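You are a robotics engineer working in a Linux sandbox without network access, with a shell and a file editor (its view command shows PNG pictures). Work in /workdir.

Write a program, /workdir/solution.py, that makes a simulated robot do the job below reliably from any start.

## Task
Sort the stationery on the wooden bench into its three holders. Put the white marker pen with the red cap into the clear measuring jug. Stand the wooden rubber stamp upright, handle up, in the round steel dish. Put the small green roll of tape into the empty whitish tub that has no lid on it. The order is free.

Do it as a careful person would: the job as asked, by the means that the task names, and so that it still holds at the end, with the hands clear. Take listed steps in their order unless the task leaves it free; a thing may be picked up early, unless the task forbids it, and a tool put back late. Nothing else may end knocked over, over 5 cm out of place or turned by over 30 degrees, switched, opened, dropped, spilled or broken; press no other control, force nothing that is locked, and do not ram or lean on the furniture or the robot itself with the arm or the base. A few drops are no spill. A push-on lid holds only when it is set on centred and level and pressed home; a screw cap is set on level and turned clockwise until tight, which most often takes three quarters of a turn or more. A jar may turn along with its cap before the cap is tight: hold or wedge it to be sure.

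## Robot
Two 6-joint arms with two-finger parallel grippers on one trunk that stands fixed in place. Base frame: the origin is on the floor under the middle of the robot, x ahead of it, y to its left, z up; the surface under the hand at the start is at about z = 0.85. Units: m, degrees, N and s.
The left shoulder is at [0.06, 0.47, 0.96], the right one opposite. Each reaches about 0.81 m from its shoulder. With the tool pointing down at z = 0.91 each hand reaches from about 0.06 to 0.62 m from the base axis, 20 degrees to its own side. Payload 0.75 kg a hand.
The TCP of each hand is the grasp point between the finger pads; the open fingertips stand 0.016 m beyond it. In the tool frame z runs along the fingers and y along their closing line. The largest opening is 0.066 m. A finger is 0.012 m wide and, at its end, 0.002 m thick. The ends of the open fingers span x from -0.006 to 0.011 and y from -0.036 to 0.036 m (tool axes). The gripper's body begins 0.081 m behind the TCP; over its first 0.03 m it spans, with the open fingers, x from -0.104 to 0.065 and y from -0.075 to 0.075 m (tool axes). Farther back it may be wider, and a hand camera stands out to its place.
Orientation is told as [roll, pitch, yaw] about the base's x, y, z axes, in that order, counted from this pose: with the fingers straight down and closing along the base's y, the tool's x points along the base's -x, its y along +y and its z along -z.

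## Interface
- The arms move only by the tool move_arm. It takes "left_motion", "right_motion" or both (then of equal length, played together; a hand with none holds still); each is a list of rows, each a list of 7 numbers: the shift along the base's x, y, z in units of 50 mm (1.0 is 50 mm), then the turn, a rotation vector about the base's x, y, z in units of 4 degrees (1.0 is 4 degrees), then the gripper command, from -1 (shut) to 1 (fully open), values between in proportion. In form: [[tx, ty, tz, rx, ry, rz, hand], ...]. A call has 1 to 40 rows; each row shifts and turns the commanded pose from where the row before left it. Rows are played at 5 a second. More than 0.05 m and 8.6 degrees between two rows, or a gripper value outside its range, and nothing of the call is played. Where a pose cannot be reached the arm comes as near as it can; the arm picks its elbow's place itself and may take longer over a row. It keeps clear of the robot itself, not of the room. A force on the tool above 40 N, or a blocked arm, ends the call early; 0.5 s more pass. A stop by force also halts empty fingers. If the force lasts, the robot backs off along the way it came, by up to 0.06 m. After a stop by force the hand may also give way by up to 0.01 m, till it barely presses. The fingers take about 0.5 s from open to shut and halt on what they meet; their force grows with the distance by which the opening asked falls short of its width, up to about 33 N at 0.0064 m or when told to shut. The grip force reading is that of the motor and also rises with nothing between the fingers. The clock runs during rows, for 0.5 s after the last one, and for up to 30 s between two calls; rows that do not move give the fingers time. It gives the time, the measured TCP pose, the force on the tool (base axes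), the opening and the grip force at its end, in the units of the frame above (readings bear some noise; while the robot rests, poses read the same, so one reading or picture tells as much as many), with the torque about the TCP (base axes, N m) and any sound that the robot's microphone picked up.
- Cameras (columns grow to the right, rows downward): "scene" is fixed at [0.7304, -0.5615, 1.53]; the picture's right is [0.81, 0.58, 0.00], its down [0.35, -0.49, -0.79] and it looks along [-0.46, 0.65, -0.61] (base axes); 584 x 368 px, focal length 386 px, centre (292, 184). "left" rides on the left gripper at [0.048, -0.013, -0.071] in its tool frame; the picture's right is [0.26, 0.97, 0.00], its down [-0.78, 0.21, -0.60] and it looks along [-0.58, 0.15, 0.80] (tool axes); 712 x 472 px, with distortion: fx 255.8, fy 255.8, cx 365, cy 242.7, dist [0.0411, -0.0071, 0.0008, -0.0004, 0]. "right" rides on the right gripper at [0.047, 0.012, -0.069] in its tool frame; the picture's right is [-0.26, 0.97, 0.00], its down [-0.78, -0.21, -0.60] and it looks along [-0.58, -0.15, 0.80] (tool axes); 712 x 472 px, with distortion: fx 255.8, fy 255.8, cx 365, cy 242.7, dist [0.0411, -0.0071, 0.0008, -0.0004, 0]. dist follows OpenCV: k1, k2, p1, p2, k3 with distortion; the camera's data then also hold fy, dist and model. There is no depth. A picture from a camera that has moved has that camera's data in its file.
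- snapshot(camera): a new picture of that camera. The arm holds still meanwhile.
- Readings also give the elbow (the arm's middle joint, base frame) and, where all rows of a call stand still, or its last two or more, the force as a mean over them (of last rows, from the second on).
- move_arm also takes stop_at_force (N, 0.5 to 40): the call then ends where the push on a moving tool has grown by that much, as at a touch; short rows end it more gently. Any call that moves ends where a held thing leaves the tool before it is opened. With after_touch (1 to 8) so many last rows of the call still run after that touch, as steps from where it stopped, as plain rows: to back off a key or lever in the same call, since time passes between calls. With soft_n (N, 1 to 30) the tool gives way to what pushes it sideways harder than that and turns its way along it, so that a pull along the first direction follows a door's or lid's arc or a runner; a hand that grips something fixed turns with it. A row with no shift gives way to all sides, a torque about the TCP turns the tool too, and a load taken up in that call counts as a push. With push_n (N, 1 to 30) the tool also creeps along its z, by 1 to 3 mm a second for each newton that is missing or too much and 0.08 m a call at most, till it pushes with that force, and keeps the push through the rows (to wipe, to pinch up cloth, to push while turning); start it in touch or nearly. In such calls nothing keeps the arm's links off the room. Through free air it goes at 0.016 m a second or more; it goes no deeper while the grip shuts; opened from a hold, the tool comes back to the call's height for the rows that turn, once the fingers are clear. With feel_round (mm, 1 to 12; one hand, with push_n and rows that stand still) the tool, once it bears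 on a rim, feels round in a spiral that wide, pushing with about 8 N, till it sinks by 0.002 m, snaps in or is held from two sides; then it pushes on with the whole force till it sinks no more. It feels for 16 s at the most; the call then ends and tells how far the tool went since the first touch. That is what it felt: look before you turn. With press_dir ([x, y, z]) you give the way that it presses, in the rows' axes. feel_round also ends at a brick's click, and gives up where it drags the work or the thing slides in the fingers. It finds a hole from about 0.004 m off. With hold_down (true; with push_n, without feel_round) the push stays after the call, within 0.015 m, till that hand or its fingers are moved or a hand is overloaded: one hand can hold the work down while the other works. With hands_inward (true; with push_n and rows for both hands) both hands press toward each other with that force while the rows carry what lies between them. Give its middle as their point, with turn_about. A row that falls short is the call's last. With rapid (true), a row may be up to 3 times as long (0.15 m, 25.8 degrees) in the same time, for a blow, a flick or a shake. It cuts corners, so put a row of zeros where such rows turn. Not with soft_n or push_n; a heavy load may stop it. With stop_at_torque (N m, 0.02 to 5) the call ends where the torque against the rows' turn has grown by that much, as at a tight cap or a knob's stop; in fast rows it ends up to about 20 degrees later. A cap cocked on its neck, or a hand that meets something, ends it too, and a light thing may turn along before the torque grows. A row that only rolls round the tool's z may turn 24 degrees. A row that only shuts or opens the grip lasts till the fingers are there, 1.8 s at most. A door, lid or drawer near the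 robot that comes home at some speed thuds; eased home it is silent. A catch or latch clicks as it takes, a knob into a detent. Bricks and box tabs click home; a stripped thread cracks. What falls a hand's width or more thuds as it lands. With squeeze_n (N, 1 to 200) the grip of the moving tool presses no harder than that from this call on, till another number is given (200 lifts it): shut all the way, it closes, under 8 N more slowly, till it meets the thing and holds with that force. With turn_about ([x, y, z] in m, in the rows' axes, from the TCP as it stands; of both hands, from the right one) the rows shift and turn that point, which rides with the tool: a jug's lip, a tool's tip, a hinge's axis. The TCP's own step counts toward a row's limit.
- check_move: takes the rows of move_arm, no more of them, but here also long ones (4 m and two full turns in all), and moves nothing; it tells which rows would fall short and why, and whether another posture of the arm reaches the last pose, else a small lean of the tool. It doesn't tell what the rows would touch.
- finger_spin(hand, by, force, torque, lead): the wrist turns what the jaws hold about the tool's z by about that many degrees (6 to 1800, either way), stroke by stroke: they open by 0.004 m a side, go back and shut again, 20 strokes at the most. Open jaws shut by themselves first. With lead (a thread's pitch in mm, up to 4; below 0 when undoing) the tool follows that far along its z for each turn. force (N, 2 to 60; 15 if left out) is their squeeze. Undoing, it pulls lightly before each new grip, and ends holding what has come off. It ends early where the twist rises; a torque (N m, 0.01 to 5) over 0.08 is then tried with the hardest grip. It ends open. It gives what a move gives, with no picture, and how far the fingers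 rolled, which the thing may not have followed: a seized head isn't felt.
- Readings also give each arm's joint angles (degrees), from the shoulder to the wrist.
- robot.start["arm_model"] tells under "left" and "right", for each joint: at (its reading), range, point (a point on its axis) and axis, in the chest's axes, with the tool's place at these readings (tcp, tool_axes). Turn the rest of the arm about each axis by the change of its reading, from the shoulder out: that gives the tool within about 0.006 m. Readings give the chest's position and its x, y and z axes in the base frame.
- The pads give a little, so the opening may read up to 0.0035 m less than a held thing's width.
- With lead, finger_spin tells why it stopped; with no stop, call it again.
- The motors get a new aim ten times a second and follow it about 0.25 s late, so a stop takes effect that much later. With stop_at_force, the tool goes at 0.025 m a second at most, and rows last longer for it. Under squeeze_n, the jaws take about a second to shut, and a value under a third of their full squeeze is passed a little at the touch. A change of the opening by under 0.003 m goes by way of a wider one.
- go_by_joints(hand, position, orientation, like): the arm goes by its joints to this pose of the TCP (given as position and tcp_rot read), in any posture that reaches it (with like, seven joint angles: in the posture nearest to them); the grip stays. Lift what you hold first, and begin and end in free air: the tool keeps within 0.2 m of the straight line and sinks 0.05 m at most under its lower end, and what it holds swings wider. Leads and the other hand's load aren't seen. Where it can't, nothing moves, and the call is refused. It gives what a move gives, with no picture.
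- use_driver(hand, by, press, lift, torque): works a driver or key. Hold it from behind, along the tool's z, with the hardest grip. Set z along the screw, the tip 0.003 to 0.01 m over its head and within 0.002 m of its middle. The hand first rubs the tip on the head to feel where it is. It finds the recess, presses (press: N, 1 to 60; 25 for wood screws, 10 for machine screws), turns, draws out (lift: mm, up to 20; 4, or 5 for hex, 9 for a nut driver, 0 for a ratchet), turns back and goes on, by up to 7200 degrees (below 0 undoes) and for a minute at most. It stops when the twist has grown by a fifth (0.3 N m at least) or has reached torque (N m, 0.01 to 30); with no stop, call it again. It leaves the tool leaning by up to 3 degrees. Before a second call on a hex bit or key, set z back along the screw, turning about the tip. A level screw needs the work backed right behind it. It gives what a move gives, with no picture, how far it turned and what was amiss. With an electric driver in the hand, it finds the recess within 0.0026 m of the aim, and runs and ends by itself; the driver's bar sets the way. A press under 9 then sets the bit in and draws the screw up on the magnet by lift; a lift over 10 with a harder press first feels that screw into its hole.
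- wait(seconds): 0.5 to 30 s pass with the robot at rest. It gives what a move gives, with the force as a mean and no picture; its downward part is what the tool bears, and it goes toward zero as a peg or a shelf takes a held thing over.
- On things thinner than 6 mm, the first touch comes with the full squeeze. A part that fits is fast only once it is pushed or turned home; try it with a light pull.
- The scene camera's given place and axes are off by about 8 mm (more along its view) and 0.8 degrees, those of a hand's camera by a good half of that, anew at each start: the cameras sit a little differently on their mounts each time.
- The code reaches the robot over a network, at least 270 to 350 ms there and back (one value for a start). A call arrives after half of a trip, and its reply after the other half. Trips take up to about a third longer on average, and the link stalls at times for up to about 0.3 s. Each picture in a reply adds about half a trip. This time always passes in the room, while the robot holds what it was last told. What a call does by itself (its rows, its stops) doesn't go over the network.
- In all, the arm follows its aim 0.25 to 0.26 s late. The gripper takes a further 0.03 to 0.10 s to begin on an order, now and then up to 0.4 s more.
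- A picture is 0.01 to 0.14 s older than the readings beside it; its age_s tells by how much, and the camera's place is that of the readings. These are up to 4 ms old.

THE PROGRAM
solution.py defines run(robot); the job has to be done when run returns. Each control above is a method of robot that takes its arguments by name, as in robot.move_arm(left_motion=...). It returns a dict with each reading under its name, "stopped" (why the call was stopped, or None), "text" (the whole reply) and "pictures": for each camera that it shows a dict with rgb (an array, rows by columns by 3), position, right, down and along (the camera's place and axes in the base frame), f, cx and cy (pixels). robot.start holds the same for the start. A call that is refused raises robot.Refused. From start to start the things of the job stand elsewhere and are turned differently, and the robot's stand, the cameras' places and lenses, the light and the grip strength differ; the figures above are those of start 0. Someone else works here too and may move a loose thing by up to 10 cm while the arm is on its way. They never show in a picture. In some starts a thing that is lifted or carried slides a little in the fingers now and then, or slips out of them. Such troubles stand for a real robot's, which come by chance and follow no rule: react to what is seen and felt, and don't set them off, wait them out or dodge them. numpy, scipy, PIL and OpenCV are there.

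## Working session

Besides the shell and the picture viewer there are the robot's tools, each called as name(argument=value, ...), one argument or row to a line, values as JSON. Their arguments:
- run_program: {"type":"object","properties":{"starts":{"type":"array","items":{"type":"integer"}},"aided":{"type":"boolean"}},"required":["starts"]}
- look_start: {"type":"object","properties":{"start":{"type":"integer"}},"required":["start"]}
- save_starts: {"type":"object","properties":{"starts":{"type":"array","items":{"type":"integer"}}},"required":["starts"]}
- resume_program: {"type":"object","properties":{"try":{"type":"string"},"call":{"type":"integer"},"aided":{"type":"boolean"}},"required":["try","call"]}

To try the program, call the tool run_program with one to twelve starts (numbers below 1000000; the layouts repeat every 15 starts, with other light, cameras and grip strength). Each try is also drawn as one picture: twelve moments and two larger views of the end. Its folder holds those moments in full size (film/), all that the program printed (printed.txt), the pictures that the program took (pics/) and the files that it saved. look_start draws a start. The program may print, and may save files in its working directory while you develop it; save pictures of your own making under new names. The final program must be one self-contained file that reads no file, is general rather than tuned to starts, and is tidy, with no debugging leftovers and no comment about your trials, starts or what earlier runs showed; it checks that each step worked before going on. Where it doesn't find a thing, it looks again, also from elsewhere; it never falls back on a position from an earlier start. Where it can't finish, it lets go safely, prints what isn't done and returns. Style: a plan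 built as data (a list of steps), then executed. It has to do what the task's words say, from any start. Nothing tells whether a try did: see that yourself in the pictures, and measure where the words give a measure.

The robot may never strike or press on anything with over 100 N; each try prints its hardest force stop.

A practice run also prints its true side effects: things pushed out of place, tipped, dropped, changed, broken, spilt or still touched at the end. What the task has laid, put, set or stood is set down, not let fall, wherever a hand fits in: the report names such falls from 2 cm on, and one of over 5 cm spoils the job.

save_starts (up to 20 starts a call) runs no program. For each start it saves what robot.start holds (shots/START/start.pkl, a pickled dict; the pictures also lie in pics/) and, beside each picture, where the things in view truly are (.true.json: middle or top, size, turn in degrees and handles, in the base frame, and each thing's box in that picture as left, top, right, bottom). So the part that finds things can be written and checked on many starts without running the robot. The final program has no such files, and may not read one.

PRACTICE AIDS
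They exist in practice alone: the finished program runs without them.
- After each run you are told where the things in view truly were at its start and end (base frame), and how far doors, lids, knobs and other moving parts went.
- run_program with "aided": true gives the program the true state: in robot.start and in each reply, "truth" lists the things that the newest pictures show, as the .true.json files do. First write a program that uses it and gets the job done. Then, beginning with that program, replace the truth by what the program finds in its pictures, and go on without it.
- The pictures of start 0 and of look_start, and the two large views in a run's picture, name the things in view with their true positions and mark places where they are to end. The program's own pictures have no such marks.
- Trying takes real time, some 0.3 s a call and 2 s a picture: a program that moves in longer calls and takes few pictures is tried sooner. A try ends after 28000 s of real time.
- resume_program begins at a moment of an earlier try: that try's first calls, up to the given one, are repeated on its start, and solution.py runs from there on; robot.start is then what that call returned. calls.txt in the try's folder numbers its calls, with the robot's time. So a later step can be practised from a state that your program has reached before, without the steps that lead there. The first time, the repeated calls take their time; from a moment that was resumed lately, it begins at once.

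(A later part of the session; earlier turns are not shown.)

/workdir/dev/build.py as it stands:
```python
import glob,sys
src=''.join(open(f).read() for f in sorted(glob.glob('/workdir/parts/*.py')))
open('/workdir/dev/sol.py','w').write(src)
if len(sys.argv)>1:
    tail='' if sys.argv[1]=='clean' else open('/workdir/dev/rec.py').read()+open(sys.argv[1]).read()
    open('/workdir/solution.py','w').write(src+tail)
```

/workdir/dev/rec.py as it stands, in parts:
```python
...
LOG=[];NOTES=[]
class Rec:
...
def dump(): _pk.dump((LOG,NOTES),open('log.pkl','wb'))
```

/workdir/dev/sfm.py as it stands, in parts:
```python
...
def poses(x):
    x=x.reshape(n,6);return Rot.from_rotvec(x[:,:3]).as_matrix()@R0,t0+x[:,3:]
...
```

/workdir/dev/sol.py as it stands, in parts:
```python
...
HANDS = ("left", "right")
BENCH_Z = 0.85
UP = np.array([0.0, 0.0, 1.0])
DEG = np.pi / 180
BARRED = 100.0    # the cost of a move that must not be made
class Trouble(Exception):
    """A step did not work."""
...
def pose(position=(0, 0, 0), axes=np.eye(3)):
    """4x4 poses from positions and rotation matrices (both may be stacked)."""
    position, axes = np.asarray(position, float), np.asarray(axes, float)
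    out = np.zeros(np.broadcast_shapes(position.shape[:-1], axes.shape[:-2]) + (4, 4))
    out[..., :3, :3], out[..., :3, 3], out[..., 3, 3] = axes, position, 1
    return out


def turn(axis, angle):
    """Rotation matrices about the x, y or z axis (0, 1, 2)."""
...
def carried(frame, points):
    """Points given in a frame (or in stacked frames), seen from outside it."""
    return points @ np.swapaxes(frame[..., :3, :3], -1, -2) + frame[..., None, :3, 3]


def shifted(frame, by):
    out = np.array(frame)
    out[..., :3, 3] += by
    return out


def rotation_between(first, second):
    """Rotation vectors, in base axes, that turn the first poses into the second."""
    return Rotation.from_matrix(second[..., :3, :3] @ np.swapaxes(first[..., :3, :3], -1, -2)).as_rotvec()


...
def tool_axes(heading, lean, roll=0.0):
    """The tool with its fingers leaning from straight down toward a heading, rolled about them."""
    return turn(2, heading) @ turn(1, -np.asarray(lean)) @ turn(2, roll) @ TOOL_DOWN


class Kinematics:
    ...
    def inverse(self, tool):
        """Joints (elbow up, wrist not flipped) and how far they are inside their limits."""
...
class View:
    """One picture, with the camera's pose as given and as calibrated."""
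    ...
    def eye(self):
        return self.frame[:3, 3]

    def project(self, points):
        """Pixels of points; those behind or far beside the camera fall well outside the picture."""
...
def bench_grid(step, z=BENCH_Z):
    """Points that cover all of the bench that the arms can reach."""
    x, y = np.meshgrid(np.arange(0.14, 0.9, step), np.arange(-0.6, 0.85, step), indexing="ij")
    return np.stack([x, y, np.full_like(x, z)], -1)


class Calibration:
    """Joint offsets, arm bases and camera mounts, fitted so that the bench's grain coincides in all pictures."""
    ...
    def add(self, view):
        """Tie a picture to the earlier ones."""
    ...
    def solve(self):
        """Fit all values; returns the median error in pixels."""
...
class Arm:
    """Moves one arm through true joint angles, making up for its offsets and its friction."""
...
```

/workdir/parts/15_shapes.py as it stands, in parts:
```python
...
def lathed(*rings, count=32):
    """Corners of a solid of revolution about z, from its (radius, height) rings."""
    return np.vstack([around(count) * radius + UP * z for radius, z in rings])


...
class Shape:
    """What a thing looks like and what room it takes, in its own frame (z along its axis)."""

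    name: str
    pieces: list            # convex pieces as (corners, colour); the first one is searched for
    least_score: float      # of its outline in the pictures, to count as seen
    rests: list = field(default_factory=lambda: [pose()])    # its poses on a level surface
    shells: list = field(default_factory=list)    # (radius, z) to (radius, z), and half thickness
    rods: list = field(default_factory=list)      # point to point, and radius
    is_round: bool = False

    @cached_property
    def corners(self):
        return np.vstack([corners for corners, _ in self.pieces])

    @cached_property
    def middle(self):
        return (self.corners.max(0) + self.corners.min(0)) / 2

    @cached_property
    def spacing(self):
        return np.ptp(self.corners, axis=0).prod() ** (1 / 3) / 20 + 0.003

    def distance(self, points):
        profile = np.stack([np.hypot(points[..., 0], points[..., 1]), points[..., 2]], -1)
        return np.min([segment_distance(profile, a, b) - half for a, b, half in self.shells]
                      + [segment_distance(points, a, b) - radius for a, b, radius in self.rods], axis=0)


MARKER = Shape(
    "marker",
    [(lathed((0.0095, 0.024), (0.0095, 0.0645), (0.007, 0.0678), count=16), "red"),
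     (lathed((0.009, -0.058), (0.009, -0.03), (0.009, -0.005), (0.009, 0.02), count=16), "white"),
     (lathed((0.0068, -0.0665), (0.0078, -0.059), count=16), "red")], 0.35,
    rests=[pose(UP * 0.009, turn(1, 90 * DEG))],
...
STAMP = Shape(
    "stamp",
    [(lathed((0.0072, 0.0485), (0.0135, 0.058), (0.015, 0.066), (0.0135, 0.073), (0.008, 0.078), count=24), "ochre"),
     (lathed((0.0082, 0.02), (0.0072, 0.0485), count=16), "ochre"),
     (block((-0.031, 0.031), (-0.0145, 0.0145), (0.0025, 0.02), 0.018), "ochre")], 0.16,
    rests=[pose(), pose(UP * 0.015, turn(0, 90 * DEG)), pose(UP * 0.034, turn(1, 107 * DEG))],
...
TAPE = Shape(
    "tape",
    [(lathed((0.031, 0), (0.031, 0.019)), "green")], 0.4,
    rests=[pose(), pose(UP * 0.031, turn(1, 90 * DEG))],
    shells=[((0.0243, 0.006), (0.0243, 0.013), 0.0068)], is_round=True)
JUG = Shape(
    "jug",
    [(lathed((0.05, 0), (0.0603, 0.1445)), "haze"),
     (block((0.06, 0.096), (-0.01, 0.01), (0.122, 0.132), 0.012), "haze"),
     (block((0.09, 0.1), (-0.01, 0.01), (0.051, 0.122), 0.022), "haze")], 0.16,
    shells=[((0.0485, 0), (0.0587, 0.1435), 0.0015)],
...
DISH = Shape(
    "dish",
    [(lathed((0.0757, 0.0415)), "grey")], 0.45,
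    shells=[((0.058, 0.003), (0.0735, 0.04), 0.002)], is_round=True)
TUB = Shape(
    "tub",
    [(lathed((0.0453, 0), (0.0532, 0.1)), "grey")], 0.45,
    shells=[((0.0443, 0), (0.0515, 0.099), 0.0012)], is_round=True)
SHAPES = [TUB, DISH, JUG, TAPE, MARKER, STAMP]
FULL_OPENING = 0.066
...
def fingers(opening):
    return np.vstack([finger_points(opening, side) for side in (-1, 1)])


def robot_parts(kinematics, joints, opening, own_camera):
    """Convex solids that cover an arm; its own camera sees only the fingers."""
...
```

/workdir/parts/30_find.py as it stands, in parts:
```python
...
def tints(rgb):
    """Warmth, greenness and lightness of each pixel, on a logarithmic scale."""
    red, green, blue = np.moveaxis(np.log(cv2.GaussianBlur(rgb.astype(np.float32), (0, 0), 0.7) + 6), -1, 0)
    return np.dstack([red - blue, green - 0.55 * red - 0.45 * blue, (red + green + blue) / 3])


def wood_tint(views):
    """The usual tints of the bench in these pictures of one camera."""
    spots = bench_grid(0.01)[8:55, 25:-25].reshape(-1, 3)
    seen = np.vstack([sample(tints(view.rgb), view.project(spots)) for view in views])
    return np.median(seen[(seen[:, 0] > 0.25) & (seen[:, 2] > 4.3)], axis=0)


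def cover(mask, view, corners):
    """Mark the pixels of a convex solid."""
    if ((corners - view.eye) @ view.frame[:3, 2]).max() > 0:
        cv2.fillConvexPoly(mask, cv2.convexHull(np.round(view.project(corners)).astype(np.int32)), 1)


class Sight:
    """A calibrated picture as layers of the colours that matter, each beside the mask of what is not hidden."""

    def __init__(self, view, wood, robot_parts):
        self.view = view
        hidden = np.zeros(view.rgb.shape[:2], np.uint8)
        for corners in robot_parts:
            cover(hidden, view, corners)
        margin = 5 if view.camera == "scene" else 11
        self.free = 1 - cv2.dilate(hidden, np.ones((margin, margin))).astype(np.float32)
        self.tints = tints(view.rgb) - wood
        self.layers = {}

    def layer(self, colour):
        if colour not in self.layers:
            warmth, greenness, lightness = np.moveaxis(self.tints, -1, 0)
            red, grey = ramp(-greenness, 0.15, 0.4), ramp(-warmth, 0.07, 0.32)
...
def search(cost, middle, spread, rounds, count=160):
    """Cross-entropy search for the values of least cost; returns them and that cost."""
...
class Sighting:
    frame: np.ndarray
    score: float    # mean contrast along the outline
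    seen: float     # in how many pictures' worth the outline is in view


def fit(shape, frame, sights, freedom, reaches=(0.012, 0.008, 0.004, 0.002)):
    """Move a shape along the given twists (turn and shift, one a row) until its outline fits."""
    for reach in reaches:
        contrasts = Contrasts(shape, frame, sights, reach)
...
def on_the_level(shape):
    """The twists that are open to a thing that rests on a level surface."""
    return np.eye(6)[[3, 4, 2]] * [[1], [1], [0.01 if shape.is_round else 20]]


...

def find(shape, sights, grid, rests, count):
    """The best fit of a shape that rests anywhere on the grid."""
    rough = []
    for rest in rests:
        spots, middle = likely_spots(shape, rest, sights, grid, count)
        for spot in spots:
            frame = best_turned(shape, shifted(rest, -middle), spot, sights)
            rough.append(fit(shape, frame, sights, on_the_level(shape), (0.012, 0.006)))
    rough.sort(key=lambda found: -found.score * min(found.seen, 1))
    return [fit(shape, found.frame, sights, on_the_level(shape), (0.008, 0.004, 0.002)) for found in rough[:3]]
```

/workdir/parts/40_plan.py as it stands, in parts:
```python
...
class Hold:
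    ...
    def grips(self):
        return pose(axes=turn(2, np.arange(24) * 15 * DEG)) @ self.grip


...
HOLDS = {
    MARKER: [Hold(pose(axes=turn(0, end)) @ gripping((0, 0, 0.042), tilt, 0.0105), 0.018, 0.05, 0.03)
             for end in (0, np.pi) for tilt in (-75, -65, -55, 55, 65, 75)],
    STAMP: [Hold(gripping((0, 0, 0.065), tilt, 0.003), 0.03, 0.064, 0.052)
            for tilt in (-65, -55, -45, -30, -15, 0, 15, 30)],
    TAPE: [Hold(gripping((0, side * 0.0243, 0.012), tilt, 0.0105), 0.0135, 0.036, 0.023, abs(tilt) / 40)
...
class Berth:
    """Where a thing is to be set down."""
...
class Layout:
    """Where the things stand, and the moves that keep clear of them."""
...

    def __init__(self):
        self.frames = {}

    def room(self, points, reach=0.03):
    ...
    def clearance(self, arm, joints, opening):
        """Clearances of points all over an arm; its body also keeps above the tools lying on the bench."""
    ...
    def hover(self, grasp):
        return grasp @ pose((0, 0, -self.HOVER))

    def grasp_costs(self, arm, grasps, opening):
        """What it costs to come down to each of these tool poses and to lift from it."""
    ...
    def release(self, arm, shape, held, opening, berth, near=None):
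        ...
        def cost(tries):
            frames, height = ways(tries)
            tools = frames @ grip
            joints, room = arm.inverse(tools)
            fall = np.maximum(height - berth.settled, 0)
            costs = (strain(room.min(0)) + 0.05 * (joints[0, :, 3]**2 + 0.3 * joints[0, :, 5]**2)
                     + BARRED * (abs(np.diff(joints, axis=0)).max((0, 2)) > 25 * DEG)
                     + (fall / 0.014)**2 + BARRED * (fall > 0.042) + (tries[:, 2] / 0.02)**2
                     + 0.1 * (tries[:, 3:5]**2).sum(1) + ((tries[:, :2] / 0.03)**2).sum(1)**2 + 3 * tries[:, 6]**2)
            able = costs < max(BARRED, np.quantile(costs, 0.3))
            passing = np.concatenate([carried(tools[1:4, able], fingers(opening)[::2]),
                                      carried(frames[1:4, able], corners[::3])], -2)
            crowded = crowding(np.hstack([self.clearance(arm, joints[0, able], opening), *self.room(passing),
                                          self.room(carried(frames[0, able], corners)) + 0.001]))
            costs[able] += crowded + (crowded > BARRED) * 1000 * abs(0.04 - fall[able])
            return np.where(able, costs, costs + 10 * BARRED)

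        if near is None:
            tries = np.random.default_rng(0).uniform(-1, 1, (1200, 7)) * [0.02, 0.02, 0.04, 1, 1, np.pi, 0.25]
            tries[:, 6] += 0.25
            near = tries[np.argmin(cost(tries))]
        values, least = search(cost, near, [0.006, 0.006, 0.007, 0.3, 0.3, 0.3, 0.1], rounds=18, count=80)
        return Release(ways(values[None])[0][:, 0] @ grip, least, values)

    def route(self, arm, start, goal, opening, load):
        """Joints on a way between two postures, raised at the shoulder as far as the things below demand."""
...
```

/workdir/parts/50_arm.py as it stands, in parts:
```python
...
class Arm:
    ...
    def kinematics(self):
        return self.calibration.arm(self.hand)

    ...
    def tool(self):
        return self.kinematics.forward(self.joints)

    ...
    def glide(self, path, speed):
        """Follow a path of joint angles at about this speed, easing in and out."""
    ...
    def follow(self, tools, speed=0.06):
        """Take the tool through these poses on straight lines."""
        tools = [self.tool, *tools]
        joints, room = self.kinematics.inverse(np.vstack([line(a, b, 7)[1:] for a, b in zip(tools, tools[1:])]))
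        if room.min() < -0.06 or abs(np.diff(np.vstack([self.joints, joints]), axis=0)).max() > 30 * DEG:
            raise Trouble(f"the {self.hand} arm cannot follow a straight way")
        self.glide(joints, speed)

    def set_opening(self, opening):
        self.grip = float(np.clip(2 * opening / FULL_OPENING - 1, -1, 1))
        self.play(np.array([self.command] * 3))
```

```bash
cd /workdir; python3 - <<'E'
import re
p='parts/30_find.py';s=open(p).read()
s=s.replace('''    def __init__(self, view, wood, robot_parts):
        self.view = view
        hidden = np.zeros(view.rgb.shape[:2], np.uint8)
        for corners in robot_parts:
            cover(hidden, view, corners)
        margin = 5 if view.camera == "scene" else 11
        self.free = 1 - cv2.dilate(hidden, np.ones((margin, margin))).astype(np.float32)
        self.tints = tints(view.rgb) - wood
        self.layers = {}
''','''    def __init__(self, view, wood, robot_parts):
        self.view = view
        margin = 5 if view.camera == "scene" else 13
        self.free = 1 - cv2.dilate(covered(view, robot_parts), np.ones((margin, margin)))
        self.tints = tints(view.rgb) - wood
        self.layers = {}

    def without(self, hidden):
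        """The same picture with more of it hidden."""
        sight = copy(self)
        sight.free, sight.layers = self.free * (1 - cv2.dilate(hidden, np.ones((3, 3)))), {}
        return sight
''')
s=s.replace('''def cover(mask, view, corners):
    """Mark the pixels of a convex solid."""
    if ((corners - view.eye) @ view.frame[:3, 2]).max() > 0:
        cv2.fillConvexPoly(mask, cv2.convexHull(np.round(view.project(corners)).astype(np.int32)), 1)
''','''def covered(view, solids):
    """The mask of the pixels that convex solids take up."""
    mask = np.zeros(view.rgb.shape[:2], np.float32)
    for corners in solids:
        if ((corners - view.eye) @ view.frame[:3, 2]).max() > 0:
            cv2.fillConvexPoly(mask, cv2.convexHull(np.round(view.project(corners)).astype(np.int32)), 1)
    return mask
''')
s=s.replace('''    seen: float     # in how many pictures' worth the outline is in view
''','''    seen: float     # in how many pictures' worth the outline is in view

    @property
    def merit(self):
        return self.score * min(self.seen, 1)
''')
s=s.replace('''    rough.sort(key=lambda found: -found.score * min(found.seen, 1))
    return [fit(shape, found.frame, sights, on_the_level(shape), (0.008, 0.004, 0.002)) for found in rough[:3]]
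''','''    return refined(shape, rough, sights, on_the_level(shape))
''')
s=s.replace('''def find(shape,''','''def refined(shape, rough, sights, freedom):
    """The best of some rough fits, after a finer fit of the likeliest."""
    rough = sorted(rough, key=lambda found: -found.merit)[:3]
    return max((fit(shape, found.frame, sights, freedom, (0.008, 0.004, 0.002)) for found in rough),
               key=lambda found: found.merit)


def find(shape,''')
open(p,'w').write(s)

p='parts/15_shapes.py';s=open(p).read()
s=s.replace('''    is_round: bool = False

''','''    is_round: bool = False
    wall: np.ndarray = None    # of an opaque vessel: the corners of its foot, then those of its rim

''')
s=s.replace('''    shells=[((0.058, 0.003), (0.0735, 0.04), 0.002)], is_round=True)''','''    shells=[((0.058, 0.003), (0.0735, 0.04), 0.002)], is_round=True, wall=lathed((0.06, 0), (0.0757, 0.0415)))''')
s=s.replace('''    shells=[((0.0443, 0), (0.0515, 0.099), 0.0012)], is_round=True)''','''    shells=[((0.0443, 0), (0.0515, 0.099), 0.0012)], is_round=True, wall=lathed((0.0453, 0), (0.0532, 0.1)))''')
s=s.replace('''    def distance(self, points):''','''    def solids(self, frame):
        return [carried(frame, corners) for corners, _ in self.pieces]

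    def distance(self, points):''')
open(p,'w').write(s)

p='parts/40_plan.py';s=open(p).read()
s=s.replace('''    def __init__(self):
        self.frames = {}
''','''    def __init__(self, frames=()):
        self.frames = dict(frames)

    def without(self, shape):
        return Layout((other, frame) for other, frame in self.frames.items() if other is not shape)
''')
s=s.replace('''+ (fall / 0.014)**2 + BARRED * (fall > 0.042) +''','''+ (fall / 0.014)**2 + BARRED * (fall > 0.046) +''')
s=s.replace('''        if near is None:
            tries''','''        spread = np.array([0.006, 0.006, 0.007, 0.3, 0.3, 0.3, 0.1]) * (1 if near is None else 0.3)
        if near is None:
            tries''')
s=s.replace('''search(cost, near, [0.006, 0.006, 0.007, 0.3, 0.3, 0.3, 0.1], rounds=18''','''search(cost, near, spread, rounds=18''')
s+='''
    def viewpoints(self, arm, target, count):
        """Postures in which the hand's camera sees a spot: the steepest first, then from other sides."""
        heading, lean, roll = np.mgrid[0:360:30, 0:60:15, 0:360:30].reshape(3, -1) * DEG
        tools = pose(target, tool_axes(heading, lean, roll)) @ pose((-0.04, 0, -0.17))
        joints, room = arm.inverse(tools)
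        able = (room > 0.12) & (abs(joints[:, 3]) < 80 * DEG) & (abs(joints[:, 5]) < 110 * DEG)
        able[able] = self.clearance(arm, joints[able], FULL_OPENING).min(-1) > 0.025
        joints, ways = joints[able], tools[able, :3, 2]
        appeal, chosen = -ways[:, 2] - 0.003 * (joints[:, [3, 5]]**2).sum(1), []
        for _ in range(min(count, len(joints))):
            chosen.append(appeal.argmax())
            appeal = np.linalg.norm(ways[:, None] - ways[chosen], axis=-1).min(1)
        return joints[chosen]
'''
open(p,'w').write(s)
E
cat > parts/55_watch.py <<'E'


# ---------------------------------------------------------------- keeping track of things

def distance_between(shape, first, second):
    """How far a thing has moved between two poses."""
    corners = shape.middle[None] if shape.is_round or shape is JUG else shape.corners
    return np.linalg.norm(carried(first, corners) - carried(second, corners), axis=1).max()


def unblocked(sights, layout, shape, spot, inside=None):
    """The pictures without the vessels that stand before a spot; a vessel that it lies in shows its mouth."""
    result = []
    for sight in sights:
        view = sight.view
        hidden = np.zeros_like(sight.free)
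        for other, frame in layout.frames.items():
            if other is shape or other.wall is None:
                continue
            wall = carried(frame, other.wall)
            if np.linalg.norm((spot - frame[:3, 3])[:2]) < other.wall[:, 0].max():
                hidden += covered(view, [wall]) * (1 - covered(view, [wall[len(wall) // 2:]]))
            elif shape is JUG or np.linalg.norm((frame[:3, 3] - view.eye)[:2]) < np.linalg.norm((spot - view.eye)[:2]):
                hidden += covered(view, [wall])
        result.append(sight.without(hidden.clip(0, 1)))
    return result


def locate(shape, sights, layout):
    """Search the whole bench for a shape."""
    if shape is JUG and TUB in layout.frames:
        sights = [sight.without(covered(sight.view, TUB.solids(layout.frames[TUB]))) for sight in sights]
    return find(shape, sights, bench_grid(0.004), shape.rests, 6)


def track(shape, sights, layout):
    """Follow a thing from where it last stood: its sighting, which may be poor if it is hidden or gone."""
    frame = layout.frames[shape]
    sights = unblocked(sights, layout, shape, frame[:3, 3])
    stayed = fit(shape, frame, sights, on_the_level(shape), (0.006, 0.003, 0.002))
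    if stayed.seen < 0.4:
        return stayed
    rest = min(shape.rests, key=lambda rest: np.linalg.norm(abs(rest[2, :3]) - abs(frame[2, :3])))
    x, y = np.mgrid[-0.2:0.2:0.004, -0.2:0.2:0.004]
    grid = np.stack([x + frame[0, 3], y + frame[1, 3], np.full_like(x, BENCH_Z)], -1)
    moved = find(shape, sights, grid, [rest], 3)
    return moved if moved.merit > max(shape.least_score, 1.3 * stayed.score) else stayed


def in_the_fingers(shape, held, tool, sights):
    """Where a held thing is, which may have slid or swung about the line between the pads."""
    x, y, z = tool[:3, :3].T
    freedom = np.array([[0, 0, 0, *x], [0, 0, 0, *z], [0, 0, 0, *0.2 * y],
                        [*15 * y, *15 * np.cross(y, carried(tool @ held, shape.corners).mean(0) - tool[:3, 3])],
                        [*4 * x, 0, 0, 0], [*4 * z, 0, 0, 0]])
    rough = [fit(shape, tool @ pose(axes=turn(1, swing * DEG)) @ held, sights, freedom, (0.012, 0.006))
             for swing in (0, -20, 20, -45, 45)]
    return refined(shape, rough, sights, freedom)
E
cat > parts/60_work.py <<'E'


# ---------------------------------------------------------------- the work

@dataclass(eq=False)
class Job:
    """A thing and the holder that it goes into."""

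    thing: Shape
    holder: Shape
    floor: float      # height of the holder's floor
    rest: np.ndarray  # the thing's pose on that floor
    lean: float       # how far the tool may lean as it brings the thing; none: the thing has to arrive upright

    def berth(self, layout):
        return Berth(layout.frames[self.holder][:3, 3] + UP * self.floor, self.holder.corners[:, 2].max() - self.floor,
                     carried(self.rest, self.thing.middle[None])[0, 2], self.lean, None if self.lean else np.eye(3))


@dataclass
class Move:
    """A hand and a grip with which to take a thing to a berth."""

    hand: str
    hold: Hold
    grip: np.ndarray
    release: Release
    cost: float


# Poses as x, y, z and, in degrees, the heading, lean and roll of the fingers.
PARKED = {"left": (0.36, 0.48, 1.22, -70, 55, 180), "right": (0.36, -0.48, 1.22, 70, 55, 180)}
SURVEY = {
    "left": [(0.45, 0.5, 1.16, 30, 40, 165), (0.4, 0.25, 1.2, 15, 40, 165), (0.3, 0.05, 1.12, -105, 10, 90),
             (0.45, 0.45, 1.16, -75, 40, 150), (0.5, 0.4, 1.2, -45, 30, 180), (0.4, 0.65, 1.24, -30, 40, -150)],
    "right": [(0.5, -0.15, 1.2, 15, 40, 165), (0.4, -0.2, 1.24, -15, 40, -165), (0.35, -0.45, 1.16, 75, 20, 30),
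              (0.35, -0.25, 1.16, -45, 40, 150), (0.55, -0.35, 1.16, 75, 40, -120), (0.35, -0.05, 1.2, 60, 40, -150)]}


class Worker:
    """The robot at its bench."""

    def __init__(self, robot):
        self.robot = robot
        self.calibration = Calibration(robot.start)
        self.arms = {hand: Arm(robot, hand, self.calibration) for hand in HANDS}
        self.layout = Layout()
        self.wood = {}
        self.load = None    # the arm that carries, the thing, and its pose in the tool's frame
        self.done = set()

    # ---- moving

    def travel(self, arm, goal):
        """Take an arm to a posture, over whatever stands between."""
        load = np.zeros((0, 3))
        if self.load and self.load[0] is arm:
            load = carried(self.load[2], self.load[1].corners)
        if abs(goal - arm.joints).max() > 1.5 * DEG:
            arm.glide(self.layout.route(arm.kinematics, arm.joints, goal, round(arm.opening, 3), load),
                      0.12 if len(load) else 0.18)

    def go_to(self, arm, place):
        self.travel(arm, arm.nominal.inverse(pose(place[:3], tool_axes(*np.radians(place[3:]))))[0])

    def park(self, but=None):
        for hand, arm in self.arms.items():
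            if arm is not but:
                self.go_to(arm, PARKED[hand])

    # ---- looking

    def photograph(self, camera):
        picture = self.robot.snapshot(camera=camera)["pictures"][camera]
        view = View(picture, camera, {hand: (arm.joints, arm.opening) for hand, arm in self.arms.items()})
        self.calibration.place(view)
        return view

    def sight(self, view):
        parts = [part for hand, (joints, opening) in view.arms.items()
                 for part in robot_parts(self.calibration.arm(hand), joints, opening, hand == view.camera)]
        return Sight(view, self.wood[view.camera], parts)

    def look(self):
        return [self.sight(self.photograph(camera)) for camera in ("scene", *HANDS)]

    def tour(self):
        """Pictures of the whole bench from all cameras."""
        self.park()
        views = []
        for hand, arm in self.arms.items():
            for place in SURVEY[hand]:
                self.go_to(arm, place)
                views.append(self.photograph(hand))
            self.park()
        return views + [self.photograph("scene")]

    def calibrate(self):
        """Calibrate the robot on pictures of the bench, and find the things in them."""
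        views = self.tour()
        for view in views:
            self.calibration.add(view)
        if self.calibration.solve() > 1 or min(map(self.calibration.tied_pictures, HANDS)) < 3:
            raise Trouble("the pictures of the bench do not agree")
        for view in views:
            self.calibration.place(view)
        self.wood = {camera: wood_tint([view for view in views if view.camera == camera])
                     for camera in ("scene", *HANDS)}
        self.take_stock(views)

    def take_stock(self, views):
        """Find anew everything that is not sorted yet."""
        sights = [self.sight(view) for view in views]
        for shape in SHAPES:
            if shape not in self.done:
                found = locate(shape, sights, self.layout)
                self.layout.frames.pop(shape, None)
                if found.merit > shape.least_score:
                    self.layout.frames[shape] = found.frame

    def watch(self, needed=()):
        """Look, and bring the layout up to date. Tells whether all things are still about where they were."""
        sights, steady = self.look(), True
        if self.load:
            arm, thing, held = self.load
            found = in_the_fingers(thing, held, arm.tool, sights)
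            if found.score > thing.least_score:
                steady = distance_between(thing, found.frame, arm.tool @ held) < 0.012
                self.load = arm, thing, np.linalg.inv(arm.tool) @ found.frame
            solids = thing.solids(arm.tool @ self.load[2])
            sights = [sight.without(covered(sight.view, solids)) for sight in sights]
        for shape, frame in list(self.layout.frames.items()):
            found = track(shape, sights, self.layout)
            shift = distance_between(shape, found.frame, frame)
            if found.merit > shape.least_score and (shape in needed or shift > 0.01):
                self.layout.frames[shape] = found.frame
                steady &= shift < 0.01
            elif shape in needed:
                raise Trouble(f"the {shape.name} is not where it was")
        return steady

    def is_sorted(self, job):
        """Look into a holder from above and from the sides for its thing."""
        centre = self.layout.frames[job.holder][:3, 3]
        hand = min(HANDS, key=lambda hand: np.linalg.norm(self.arms[hand].nominal.shoulder - centre))
        arm = self.arms[hand]
        self.park(but=arm)
        sights = []
        for joints in self.layout.viewpoints(arm.kinematics, centre + UP * job.holder.middle[2], 3):
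            self.travel(arm, joints)
            sights.append(self.sight(self.photograph(hand)))
        floor = centre + UP * job.floor
        sights = unblocked(sights, self.layout, job.thing, floor)
        turns = np.arange(1 if job.thing.is_round else 12) * 30 * DEG
        rough = [fit(job.thing, pose(floor, turn(2, angle)) @ job.rest, sights, on_the_level(job.thing), (0.02, 0.008))
                 for angle in turns]
        found = refined(job.thing, rough, sights, on_the_level(job.thing))
        return found.merit > job.thing.least_score

    # ---- handling

    def choose(self, thing, berth):
        """The cheapest move that takes a thing from where it is to a berth."""
        moves, others = [], self.layout.without(thing)
        for hand, arm in self.arms.items():
            for hold in HOLDS[thing]:
                costs = self.layout.grasp_costs(arm.kinematics, self.layout.frames[thing] @ hold.grips, hold.wide)
                if costs.min() < BARRED:
                    grip = hold.grips[costs.argmin()]
                    release = others.release(arm.kinematics, thing, np.linalg.inv(grip), hold.loose, berth)
                    moves.append(Move(hand, hold, grip, release, costs.min() + hold.cost + release.cost))
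        move = min(moves, key=lambda move: move.cost, default=None)
        if move is None or move.cost >= BARRED:
            raise Trouble(f"no hand can take the {thing.name} to its place")
        return move

    def pick_up(self, job):
        thing = job.thing
        for _ in range(4):
            move = self.choose(thing, job.berth(self.layout))
            arm, hold = self.arms[move.hand], move.hold
            self.park(but=arm)
            arm.set_opening(hold.wide)
            self.travel(arm, arm.kinematics.inverse(self.layout.hover(self.layout.frames[thing] @ move.grip))[0])
            if not self.watch([thing]):
                continue
            grasp = self.layout.frames[thing] @ move.grip
            arm.follow([self.layout.hover(grasp), grasp])
            if self.watch([thing]):
                break
            arm.follow([self.layout.hover(grasp)])
        else:
            raise Trouble(f"the {thing.name} does not keep still")
        held = np.linalg.inv(arm.tool) @ self.layout.frames[thing]
        arm.set_opening(0)
        if abs(arm.opening - hold.width) > 0.006:
            raise Trouble(f"the fingers did not get hold of the {thing.name}")
        del self.layout.frames[thing]
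        self.load = arm, thing, shifted(held, [0, np.linalg.inv(move.grip)[1, 3] - held[1, 3], 0])
        arm.follow([shifted(arm.tool, UP * 0.05)])
        return move

    def set_down(self, job, move):
        arm, thing, _ = self.load

        def planned(near):
            release = self.layout.release(arm.kinematics, thing, self.load[2], move.hold.loose, job.berth(self.layout), near)
            if release.cost >= BARRED and near is not None:
                return planned(None)
            if release.cost >= BARRED:
                raise Trouble(f"the {thing.name} cannot be brought to its place as it is held")
            return release

        release = move.release
        self.watch()
        for _ in range(4):
            release = planned(release.values)
            self.travel(arm, arm.kinematics.inverse(release.way[-1])[0])
            if not self.watch([job.holder]):
                continue
            release = planned(release.values)
            arm.follow(release.way[::-1], 0.05)
            if self.watch():
                break
            arm.follow(release.way[1:])
        else:
            raise Trouble(f"the {job.holder.name} does not keep still")
        if job.lean == 0:
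            self.layout.frames[thing] = arm.tool @ self.load[2]
        self.load = None
        arm.set_opening(move.hold.loose)
        arm.follow(release.way[1:])
        arm.set_opening(FULL_OPENING)

    def sort(self, job):
        self.set_down(job, self.pick_up(job))
        if not self.is_sorted(job):
            raise Trouble(f"the {job.thing.name} is not seen in the {job.holder.name}")
        self.done.add(job.thing)


JOBS = [Job(STAMP, DISH, 0.014, pose(), 0),
        Job(TAPE, TUB, 0.003, pose(), 35 * DEG),
        Job(MARKER, JUG, 0.005, pose(UP * 0.052, turn(1, 45 * DEG)), 55 * DEG)]


def run(robot):
    worker = Worker(robot)
    worker.calibrate()
    for job in JOBS:
        try:
            worker.sort(job)
        except Trouble as trouble:
            print(trouble)
    worker.park()
E
cat > dev/x4.py <<'E'
import sys as _sys
_run=run;_T=[None]
_NAMES={'marker pen':MARKER,'sample jug':JUG,'tested stamp':STAMP,'parts dish':DISH,'insulating tape':TAPE,'returns tub':TUB}
_OUT=[]
def say(*a): _OUT.append(' '.join(map(str,a)))
def _r(v,k=1000): return np.round(np.asarray(v)*k).astype(int).tolist()
def _truth():
    out={}
    for n,k,o in LOG[-3:]:
        for t in o.get('truth') or []:
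            if t['name'] in _NAMES: out[_NAMES[t['name']]]=t
    return out
def _err(sh,T):
    t=_truth().get(sh)
    if t is None: return ''
    c=np.array(t.get('centre',t.get('top')));m=carried(T,sh.middle[None])[0]
    return f"err {_r(m-c)} tilt {t.get('tilt')}"
def _now():
    return f"[{len(LOG)-1} {next((o['time'] for n,k,o in LOG[::-1] if 'time' in o),0):.0f}s]"
def wrap(owner,name,after=None,before=None):
    f=owner[name] if isinstance(owner,dict) else getattr(owner,name)
    def g(*a,**k):
        if before: before(*a,**k)
        try: r=f(*a,**k)
        except Trouble as e: say(_now(),name,'TROUBLE',e);raise
        if after: after(r,*a,**k)
        return r
    owner.__setitem__(name,g) if isinstance(owner,dict) else setattr(owner,name,g)
G=globals()
def _ph(v,w,c): NOTES.append(('view',len(LOG)-1,v.__dict__,v.arms,LOG[-1][2].get('truth')))
wrap(Worker,'photograph',_ph)
def _cal(r,w): NOTES.append(('cal',w.calibration.values));NOTES.append(('wood',w.wood))
wrap(Worker,'calibrate',_cal)
wrap(G,'locate',lambda f,sh,*a:say('  locate',sh.name,f'{f.score:.2f} seen {f.seen:.1f}',_r(f.frame[:3,3]),_err(sh,f.frame)))
wrap(G,'track',lambda f,sh,s,L:say('  track',sh.name,f'{f.score:.2f} seen {f.seen:.1f} shift {1000*distance_between(sh,f.frame,L.frames[sh]):.1f}',_err(sh,f.frame)))
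wrap(G,'in_the_fingers',lambda f,sh,held,tool,s:say('  held',sh.name,f'{f.score:.2f} seen {f.seen:.1f} shift {1000*distance_between(sh,f.frame,tool@held):.1f} rot {_r(rotation_between(held,np.linalg.inv(tool)@f.frame),1/DEG)}',_err(sh,f.frame)))
def _w(w,*a,**k):
    say(_now(),'watch',[s.name for s in (a[0] if a else [])]);NOTES.append(('state',len(LOG),{s.name:f for s,f in w.layout.frames.items()},w.load and (w.load[0].hand,w.load[1].name,w.load[2])))
wrap(Worker,'watch',None,_w)
wrap(Worker,'choose',lambda m,w,th,*a:say(_now(),'choose',th.name,m.hand,'hold',HOLDS[th].index(m.hold),f'cost {m.cost:.1f} rel {m.release.cost:.1f}',_r(m.release.values)))
wrap(Arm,'follow',lambda r,a,tools,*k:say(_now(),'follow',a.hand,'to',_r(tools[-1][:3,3]),'err',_r((a.tool-tools[-1])[:3,3],1e4),_r(rotation_between(tools[-1],a.tool),10/DEG),'F',LOG[-1][2][a.hand+'_contact_force']))
wrap(Arm,'set_opening',lambda r,a,o:say(_now(),'opening',o,a.opening,LOG[-1][2][a.hand+'_grasp_force']))
wrap(Worker,'is_sorted',lambda r,w,j:say(_now(),'is_sorted',j.thing.name,r,_LAST[0],_truth().get(j.thing,{}).get('centre')))
_LAST=[0]
wrap(G,'refined',lambda f,*a:_LAST.__setitem__(0,f'{f.score:.2f} seen {f.seen:.1f} at {_r(f.frame[:3,3])}'))
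def run(robot):
    try: _run(Rec(robot))
    finally:
        dump();open('trace.txt','w').write('\n'.join(_OUT)+'\n')
E
python3 dev/build.py dev/x4.py; python3 -c "import solution"
```

```text
(no output)
```

run_program(
  starts=[0],
  aided=true,
)

```text
start 0: the program ran to its end; ended at 321 s after 135 calls; force stops 0; side effects: stamp tipped; picture: runs/007_start0/film.png
truly, at the start (base frame, m): marker pen middle [0.318, 0.266, 0.859], turned 164.0 degrees; sample jug middle [0.512, 0.149, 0.922], turned -172.0 degrees; tested stamp middle [0.247, -0.022, 0.889], turned 58.0 degrees; parts dish top [0.615, -0.027, 0.864], turned 169.0 degrees; insulating tape middle [0.259, -0.114, 0.859], turned -106.0 degrees; returns tub middle [0.459, -0.22, 0.9], turned 97.0 degrees; parts scale tare button middle [0.564, 0.455, 0.869], slid to -0.0 (shut 0.0, open 0.002)
truly, at the end (base frame, m): marker pen middle [0.522, 0.147, 0.909], turned -76.0 degrees; sample jug middle [0.512, 0.149, 0.922], turned -172.0 degrees; tested stamp middle [0.58, -0.031, 0.892], turned -79.0 degrees; parts dish top [0.615, -0.027, 0.864], turned 169.0 degrees; insulating tape middle [0.468, -0.216, 0.863], turned 35.0 degrees; returns tub middle [0.459, -0.22, 0.9], turned 97.0 degrees
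truly, parts that move: parts scale tare button slides from 0 (shut) to 2 (open) mm: -0 at the start, -0 to -0 on the way, -0 at the end; degreaser spray trigger turns from 0 (shut) to 20 (open) degrees: -0 at the start, -0 to -0 on the way, -0 at the end
```

```bash
cd /workdir; cat runs/007_start0/printed.txt; cat runs/007_start0/trace.txt
```

```text
  locate tub 0.54 seen 7.3 [458, -217, 850] err [-1, 3, 0] tilt 0
  locate dish 0.68 seen 8.3 [614, -23, 850] err [-1, 4, 27] tilt None
  locate jug 0.28 seen 7.4 [524, 155, 850] err [10, 25, 0] tilt 0
  locate tape 0.62 seen 6.6 [258, -112, 850] err [-1, 2, 0] tilt 0
  locate marker 0.71 seen 7.0 [316, 268, 859] err [-3, 2, 0] tilt 0
  locate stamp 0.29 seen 6.2 [245, -19, 850] err [-2, 3, 1] tilt 0
[32 86s] choose stamp right hold 2 cost 0.2 rel 0.0 [0, 0, 0, 0, 0, 2265, 0]
[33 100s] opening 0.064 0.0661 0.0
[34 109s] watch ['stamp']
  track tub 0.53 seen 1.3 shift 1.1 err [0, 3, 0] tilt 0
  track dish 0.59 seen 1.7 shift 0.5 err [-1, 3, 27] tilt None
  track jug 0.30 seen 1.7 shift 1.0 err [9, 26, 0] tilt 0
  track tape 0.54 seen 2.0 shift 1.4 err [-2, 2, 0] tilt 0
  track marker 0.50 seen 2.9 shift 1.5 err [-4, 3, 0] tilt 0
  track stamp 0.37 seen 2.2 shift 2.0 err [-4, 3, 1] tilt 0
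[38 114s] follow right to [245, -20, 917] err [-3, 1, -9] [-1, 3, 0] F [2.5, 2.1, 5.7]
[38 114s] watch ['stamp']
  track tub 0.44 seen 1.4 shift 0.4 err [0, 3, 0] tilt 0
  track dish 0.59 seen 1.7 shift 0.6 err [-1, 3, 27] tilt None
  track jug 0.29 seen 1.7 shift 0.9 err [10, 26, 0] tilt 0
  track tape 0.49 seen 1.0 shift 0.9 err [-1, 3, 0] tilt 0
  track marker 0.46 seen 2.6 shift 1.7 err [-3, 3, 0] tilt 0
  track stamp 0.47 seen 1.5 shift 0.8 err [-4, 3, 1] tilt 0
[42 118s] opening 0 0.0281 32.9
[43 120s] follow right to [244, -20, 965] err [0, -3, -1] [-1, 0, 4] F [-0.7, -0.4, -8.3]
[43 120s] watch []
  held stamp 0.45 seen 1.4 shift 4.8 rot [2, 4, 1] err [-6, 5, 1] tilt 0
  track tub 0.46 seen 1.4 shift 0.4 err [0, 3, 0] tilt 0
  track dish 0.59 seen 1.7 shift 0.5 err [-1, 3, 27] tilt None
  track jug 0.30 seen 1.7 shift 1.1 err [9, 26, 0] tilt 0
  track tape 0.55 seen 1.4 shift 1.0 err [-1, 3, 0] tilt 0
  track marker 0.52 seen 2.5 shift 1.4 err [-3, 3, 0] tilt 0
[47 128s] watch ['dish']
  held stamp 0.33 seen 1.7 shift 36.5 rot [0, 30, 0] err [15, 15, 3] tilt 4
  track tub 0.45 seen 1.4 shift 0.4 err [0, 3, 0] tilt 0
  track dish 0.62 seen 1.6 shift 0.6 err [-1, 4, 27] tilt None
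  track jug 0.37 seen 1.0 shift 1.1 err [9, 26, 0] tilt 0
  track tape 0.63 seen 1.8 shift 0.0 err [-1, 2, 0] tilt 0
  track marker 0.56 seen 1.6 shift 1.1 err [-2, 2, 0] tilt 0
[51 136s] watch ['dish']
  held stamp 0.39 seen 1.9 shift 8.0 rot [-1, -5, -1] err [11, 8, 14] tilt 34
  track tub 0.43 seen 1.2 shift 0.3 err [0, 3, 0] tilt 0
  track dish 0.45 seen 1.6 shift 1.7 err [-1, 2, 27] tilt None
  track jug 0.30 seen 1.5 shift 0.1 err [10, 25, 0] tilt 0
  track tape 0.66 seen 1.5 shift 0.8 err [-2, 2, 0] tilt 0
  track marker 0.59 seen 1.7 shift 1.3 err [-2, 2, 0] tilt 0
[55 144s] follow right to [590, -24, 925] err [9, -15, 29] [-1, -5, -1] F [2.1, 3.4, 6.7]
[55 144s] watch []
  held stamp 0.25 seen 1.9 shift 3.4 rot [-1, 1, 2] err [12, 5, 11] tilt 30
  track tub 0.51 seen 1.0 shift 0.0 err [-1, 3, 0] tilt 0
  track dish 0.33 seen 1.8 shift 1.1 err [0, 3, 27] tilt None
  track jug 0.29 seen 1.4 shift 0.7 err [10, 26, 0] tilt 0
  track tape 0.62 seen 1.8 shift 0.8 err [-2, 2, 0] tilt 0
  track marker 0.59 seen 1.6 shift 1.1 err [-2, 2, 0] tilt 0
[59 148s] opening 0.052 0.0521 0.1
[60 150s] follow right to [590, -24, 965] err [-3, 2, -65] [-2, 6, 1] F [-0.3, -1.2, -9.2]
[61 151s] opening 0.066 0.0661 0.2
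[67 167s] is_sorted stamp True 0.23 seen 3.0 at [608, -22, 864] [0.58, -0.031, 0.892]
[67 167s] choose tape right hold 6 cost 5.2 rel 5.0 [-3, -2, -13, 498, 71, -2893, 139]
[68 172s] opening 0.036 0.0361 0.1
[69 176s] watch ['tape']
  track tub 0.58 seen 1.8 shift 0.5 err [0, 4, 0] tilt 0
  track dish 0.52 seen 1.7 shift 1.1 err [-1, 3, 27] tilt None
  track jug 0.23 seen 2.0 shift 1.3 err [9, 26, 0] tilt 0
  track tape 0.74 seen 2.9 shift 0.7 err [-1, 3, 0] tilt 0
  track marker 0.57 seen 1.9 shift 1.2 err [-2, 2, 0] tilt 0
  track stamp 0.08 seen 1.6 shift 9.0 err [28, 9, 23] tilt 66
[73 181s] follow right to [237, -99, 872] err [0, 7, 9] [0, 3, -3] F [1.3, 2.6, 6.7]
[73 181s] watch ['tape']
  track tub 0.48 seen 1.4 shift 0.5 err [0, 3, 0] tilt 0
  track dish 0.52 seen 1.7 shift 1.1 err [-1, 3, 27] tilt None
  track jug 0.29 seen 1.7 shift 1.0 err [9, 26, 0] tilt 0
  track tape 0.75 seen 1.8 shift 0.4 err [-1, 3, 0] tilt 0
  track marker 0.56 seen 1.9 shift 1.3 err [-2, 2, 0] tilt 0
  track stamp 0.08 seen 1.6 shift 9.0 err [28, 8, 23] tilt 66
[77 184s] opening 0 0.0133 33.4
[78 187s] follow right to [238, -99, 922] err [-3, -12, -19] [-2, 4, 3] F [-1.2, -0.1, -9.4]
[78 187s] watch []
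  held tape 0.76 seen 1.5 shift 4.1 rot [-4, 2, 0] err [-1, 3, 2] tilt 0
  track tub 0.59 seen 1.8 shift 0.5 err [0, 4, 0] tilt 0
  track dish 0.52 seen 1.7 shift 1.1 err [-1, 3, 27] tilt None
  track jug 0.27 seen 1.9 shift 0.8 err [10, 26, 0] tilt 0
  track marker 0.56 seen 1.9 shift 1.3 err [-2, 2, 0] tilt 0
  track stamp 0.08 seen 1.6 shift 9.1 err [28, 8, 23] tilt 66
[82 196s] watch ['tub']
  held tape 0.87 seen 1.0 shift 3.7 rot [6, -6, -1] err [-1, 2, -2] tilt 17
  track tub 0.60 seen 1.7 shift 0.8 err [-1, 3, 0] tilt 0
  track dish 0.52 seen 1.7 shift 1.0 err [-1, 3, 27] tilt None
  track jug 0.29 seen 1.7 shift 1.0 err [9, 26, 0] tilt 0
  track marker 0.56 seen 1.9 shift 1.3 err [-2, 2, 0] tilt 0
  track stamp 0.07 seen 1.6 shift 9.2 err [28, 11, 23] tilt 66
[86 202s] follow right to [466, -230, 900] err [20, -15, -12] [0, -4, -5] F [3.2, 1.5, 6.7]
[86 202s] watch []
  held tape 0.13 seen 1.4 shift 7.8 rot [0, -19, -1] err [-9, 4, -1] tilt 15
  track tub 0.74 seen 1.3 shift 0.8 err [-1, 2, 0] tilt 0
  track dish 0.52 seen 1.7 shift 1.1 err [-1, 3, 27] tilt None
  track jug 0.29 seen 1.7 shift 1.0 err [9, 26, 0] tilt 0
  track marker 0.56 seen 1.9 shift 1.5 err [-2, 2, 0] tilt 0
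  track stamp 0.08 seen 1.6 shift 9.1 err [28, 8, 23] tilt 66
[90 206s] opening 0.023 0.0228 0.0
[91 209s] follow right to [465, -231, 1010] err [-2, -4, 3] [-1, 4, 3] F [0.2, -0.6, -9.1]
[92 211s] opening 0.066 0.0661 0.0
[98 229s] is_sorted tape True 0.66 seen 1.3 at [467, -213, 853] [0.468, -0.216, 0.863]
[98 229s] choose marker left hold 3 cost 1.0 rel 0.5 [-4, -3, 0, -40, 399, 1870, 217]
[100 242s] opening 0.05 0.0502 0.0
[101 248s] watch ['marker']
  track tub 0.49 seen 2.0 shift 1.3 err [0, 4, 0] tilt 0
  track dish 0.58 seen 2.0 shift 0.5 err [-1, 3, 27] tilt None
  track jug 0.23 seen 2.0 shift 2.3 err [12, 26, 0] tilt 0
  track marker 0.55 seen 3.0 shift 0.0 err [-3, 2, 0] tilt 0
  track stamp 0.13 seen 2.0 shift 20.4 err [17, 12, 23] tilt 66
[105 252s] follow left to [270, 281, 868] err [7, 7, 7] [-1, 0, 0] F [-8.3, 7.4, 3.7]
[105 252s] watch ['marker']
  track tub 0.49 seen 2.0 shift 1.2 err [-1, 4, 0] tilt 0
  track dish 0.58 seen 2.0 shift 0.5 err [-1, 3, 27] tilt None
  track jug 0.22 seen 1.9 shift 3.4 err [12, 28, 0] tilt 0
  track marker 0.50 seen 2.3 shift 0.9 err [-4, 2, 0] tilt 0
  track stamp 0.13 seen 2.0 shift 20.8 err [17, 11, 23] tilt 66
[109 256s] opening 0 0.019 32.9
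[110 259s] follow left to [271, 280, 919] err [-6, 13, -32] [4, 1, 4] F [2.9, -2.0, -10.3]
[110 259s] watch []
  held marker 0.52 seen 1.7 shift 2.9 rot [0, -1, -1] err [-4, 1, 1] tilt 1
  track tub 0.49 seen 2.0 shift 1.3 err [-1, 4, 0] tilt 0
  track dish 0.57 seen 2.0 shift 0.9 err [-1, 3, 27] tilt None
  track jug 0.23 seen 1.8 shift 1.8 err [9, 26, 0] tilt 0
  track stamp 0.13 seen 2.0 shift 20.4 err [17, 11, 23] tilt 66
[114 268s] watch ['jug']
  held marker 0.41 seen 1.4 shift 7.5 rot [2, 0, -1] err [-2, 3, 0] tilt 63
  track tub 0.53 seen 2.2 shift 1.0 err [-1, 4, 0] tilt 0
  track dish 0.58 seen 2.7 shift 1.5 err [-1, 4, 27] tilt None
  track jug 0.30 seen 1.8 shift 0.0 err [10, 25, 0] tilt 0
  track stamp 0.16 seen 2.9 shift 17.6 err [20, 4, 23] tilt 66
[118 271s] watch ['jug']
  held marker 0.41 seen 1.2 shift 3.8 rot [1, 0, 0] err [-1, 5, 1] tilt 62
  track tub 0.50 seen 2.1 shift 1.1 err [-1, 4, 0] tilt 0
  track dish 0.58 seen 2.7 shift 1.6 err [-1, 4, 27] tilt None
  track jug 0.29 seen 1.9 shift 0.7 err [9, 26, 0] tilt 0
  track stamp 0.17 seen 2.8 shift 0.4 err [20, 4, 23] tilt 66
[122 278s] follow left to [529, 136, 959] err [-2, 8, -9] [2, 1, 0] F [4.9, -1.9, 7.5]
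[122 278s] watch []
  held marker 0.34 seen 1.6 shift 5.2 rot [0, -4, 1] err [-1, 7, -1] tilt 55
  track tub 0.49 seen 2.0 shift 1.3 err [-1, 4, 0] tilt 0
  track dish 0.56 seen 2.0 shift 1.0 err [-1, 3, 27] tilt None
  track jug 0.34 seen 1.6 shift 1.5 err [8, 25, 0] tilt 0
  track stamp 0.13 seen 2.0 shift 8.7 err [18, 12, 23] tilt 66
[126 282s] opening 0.03 0.0296 0.0
[127 286s] follow left to [523, 140, 1125] err [2, 16, 29] [-1, 0, -1] F [16.6, -10.7, 6.0]
[128 288s] opening 0.066 0.0657 0.0
[134 312s] is_sorted marker True 0.43 seen 2.0 at [521, 152, 907] [0.522, 0.147, 0.909]
```

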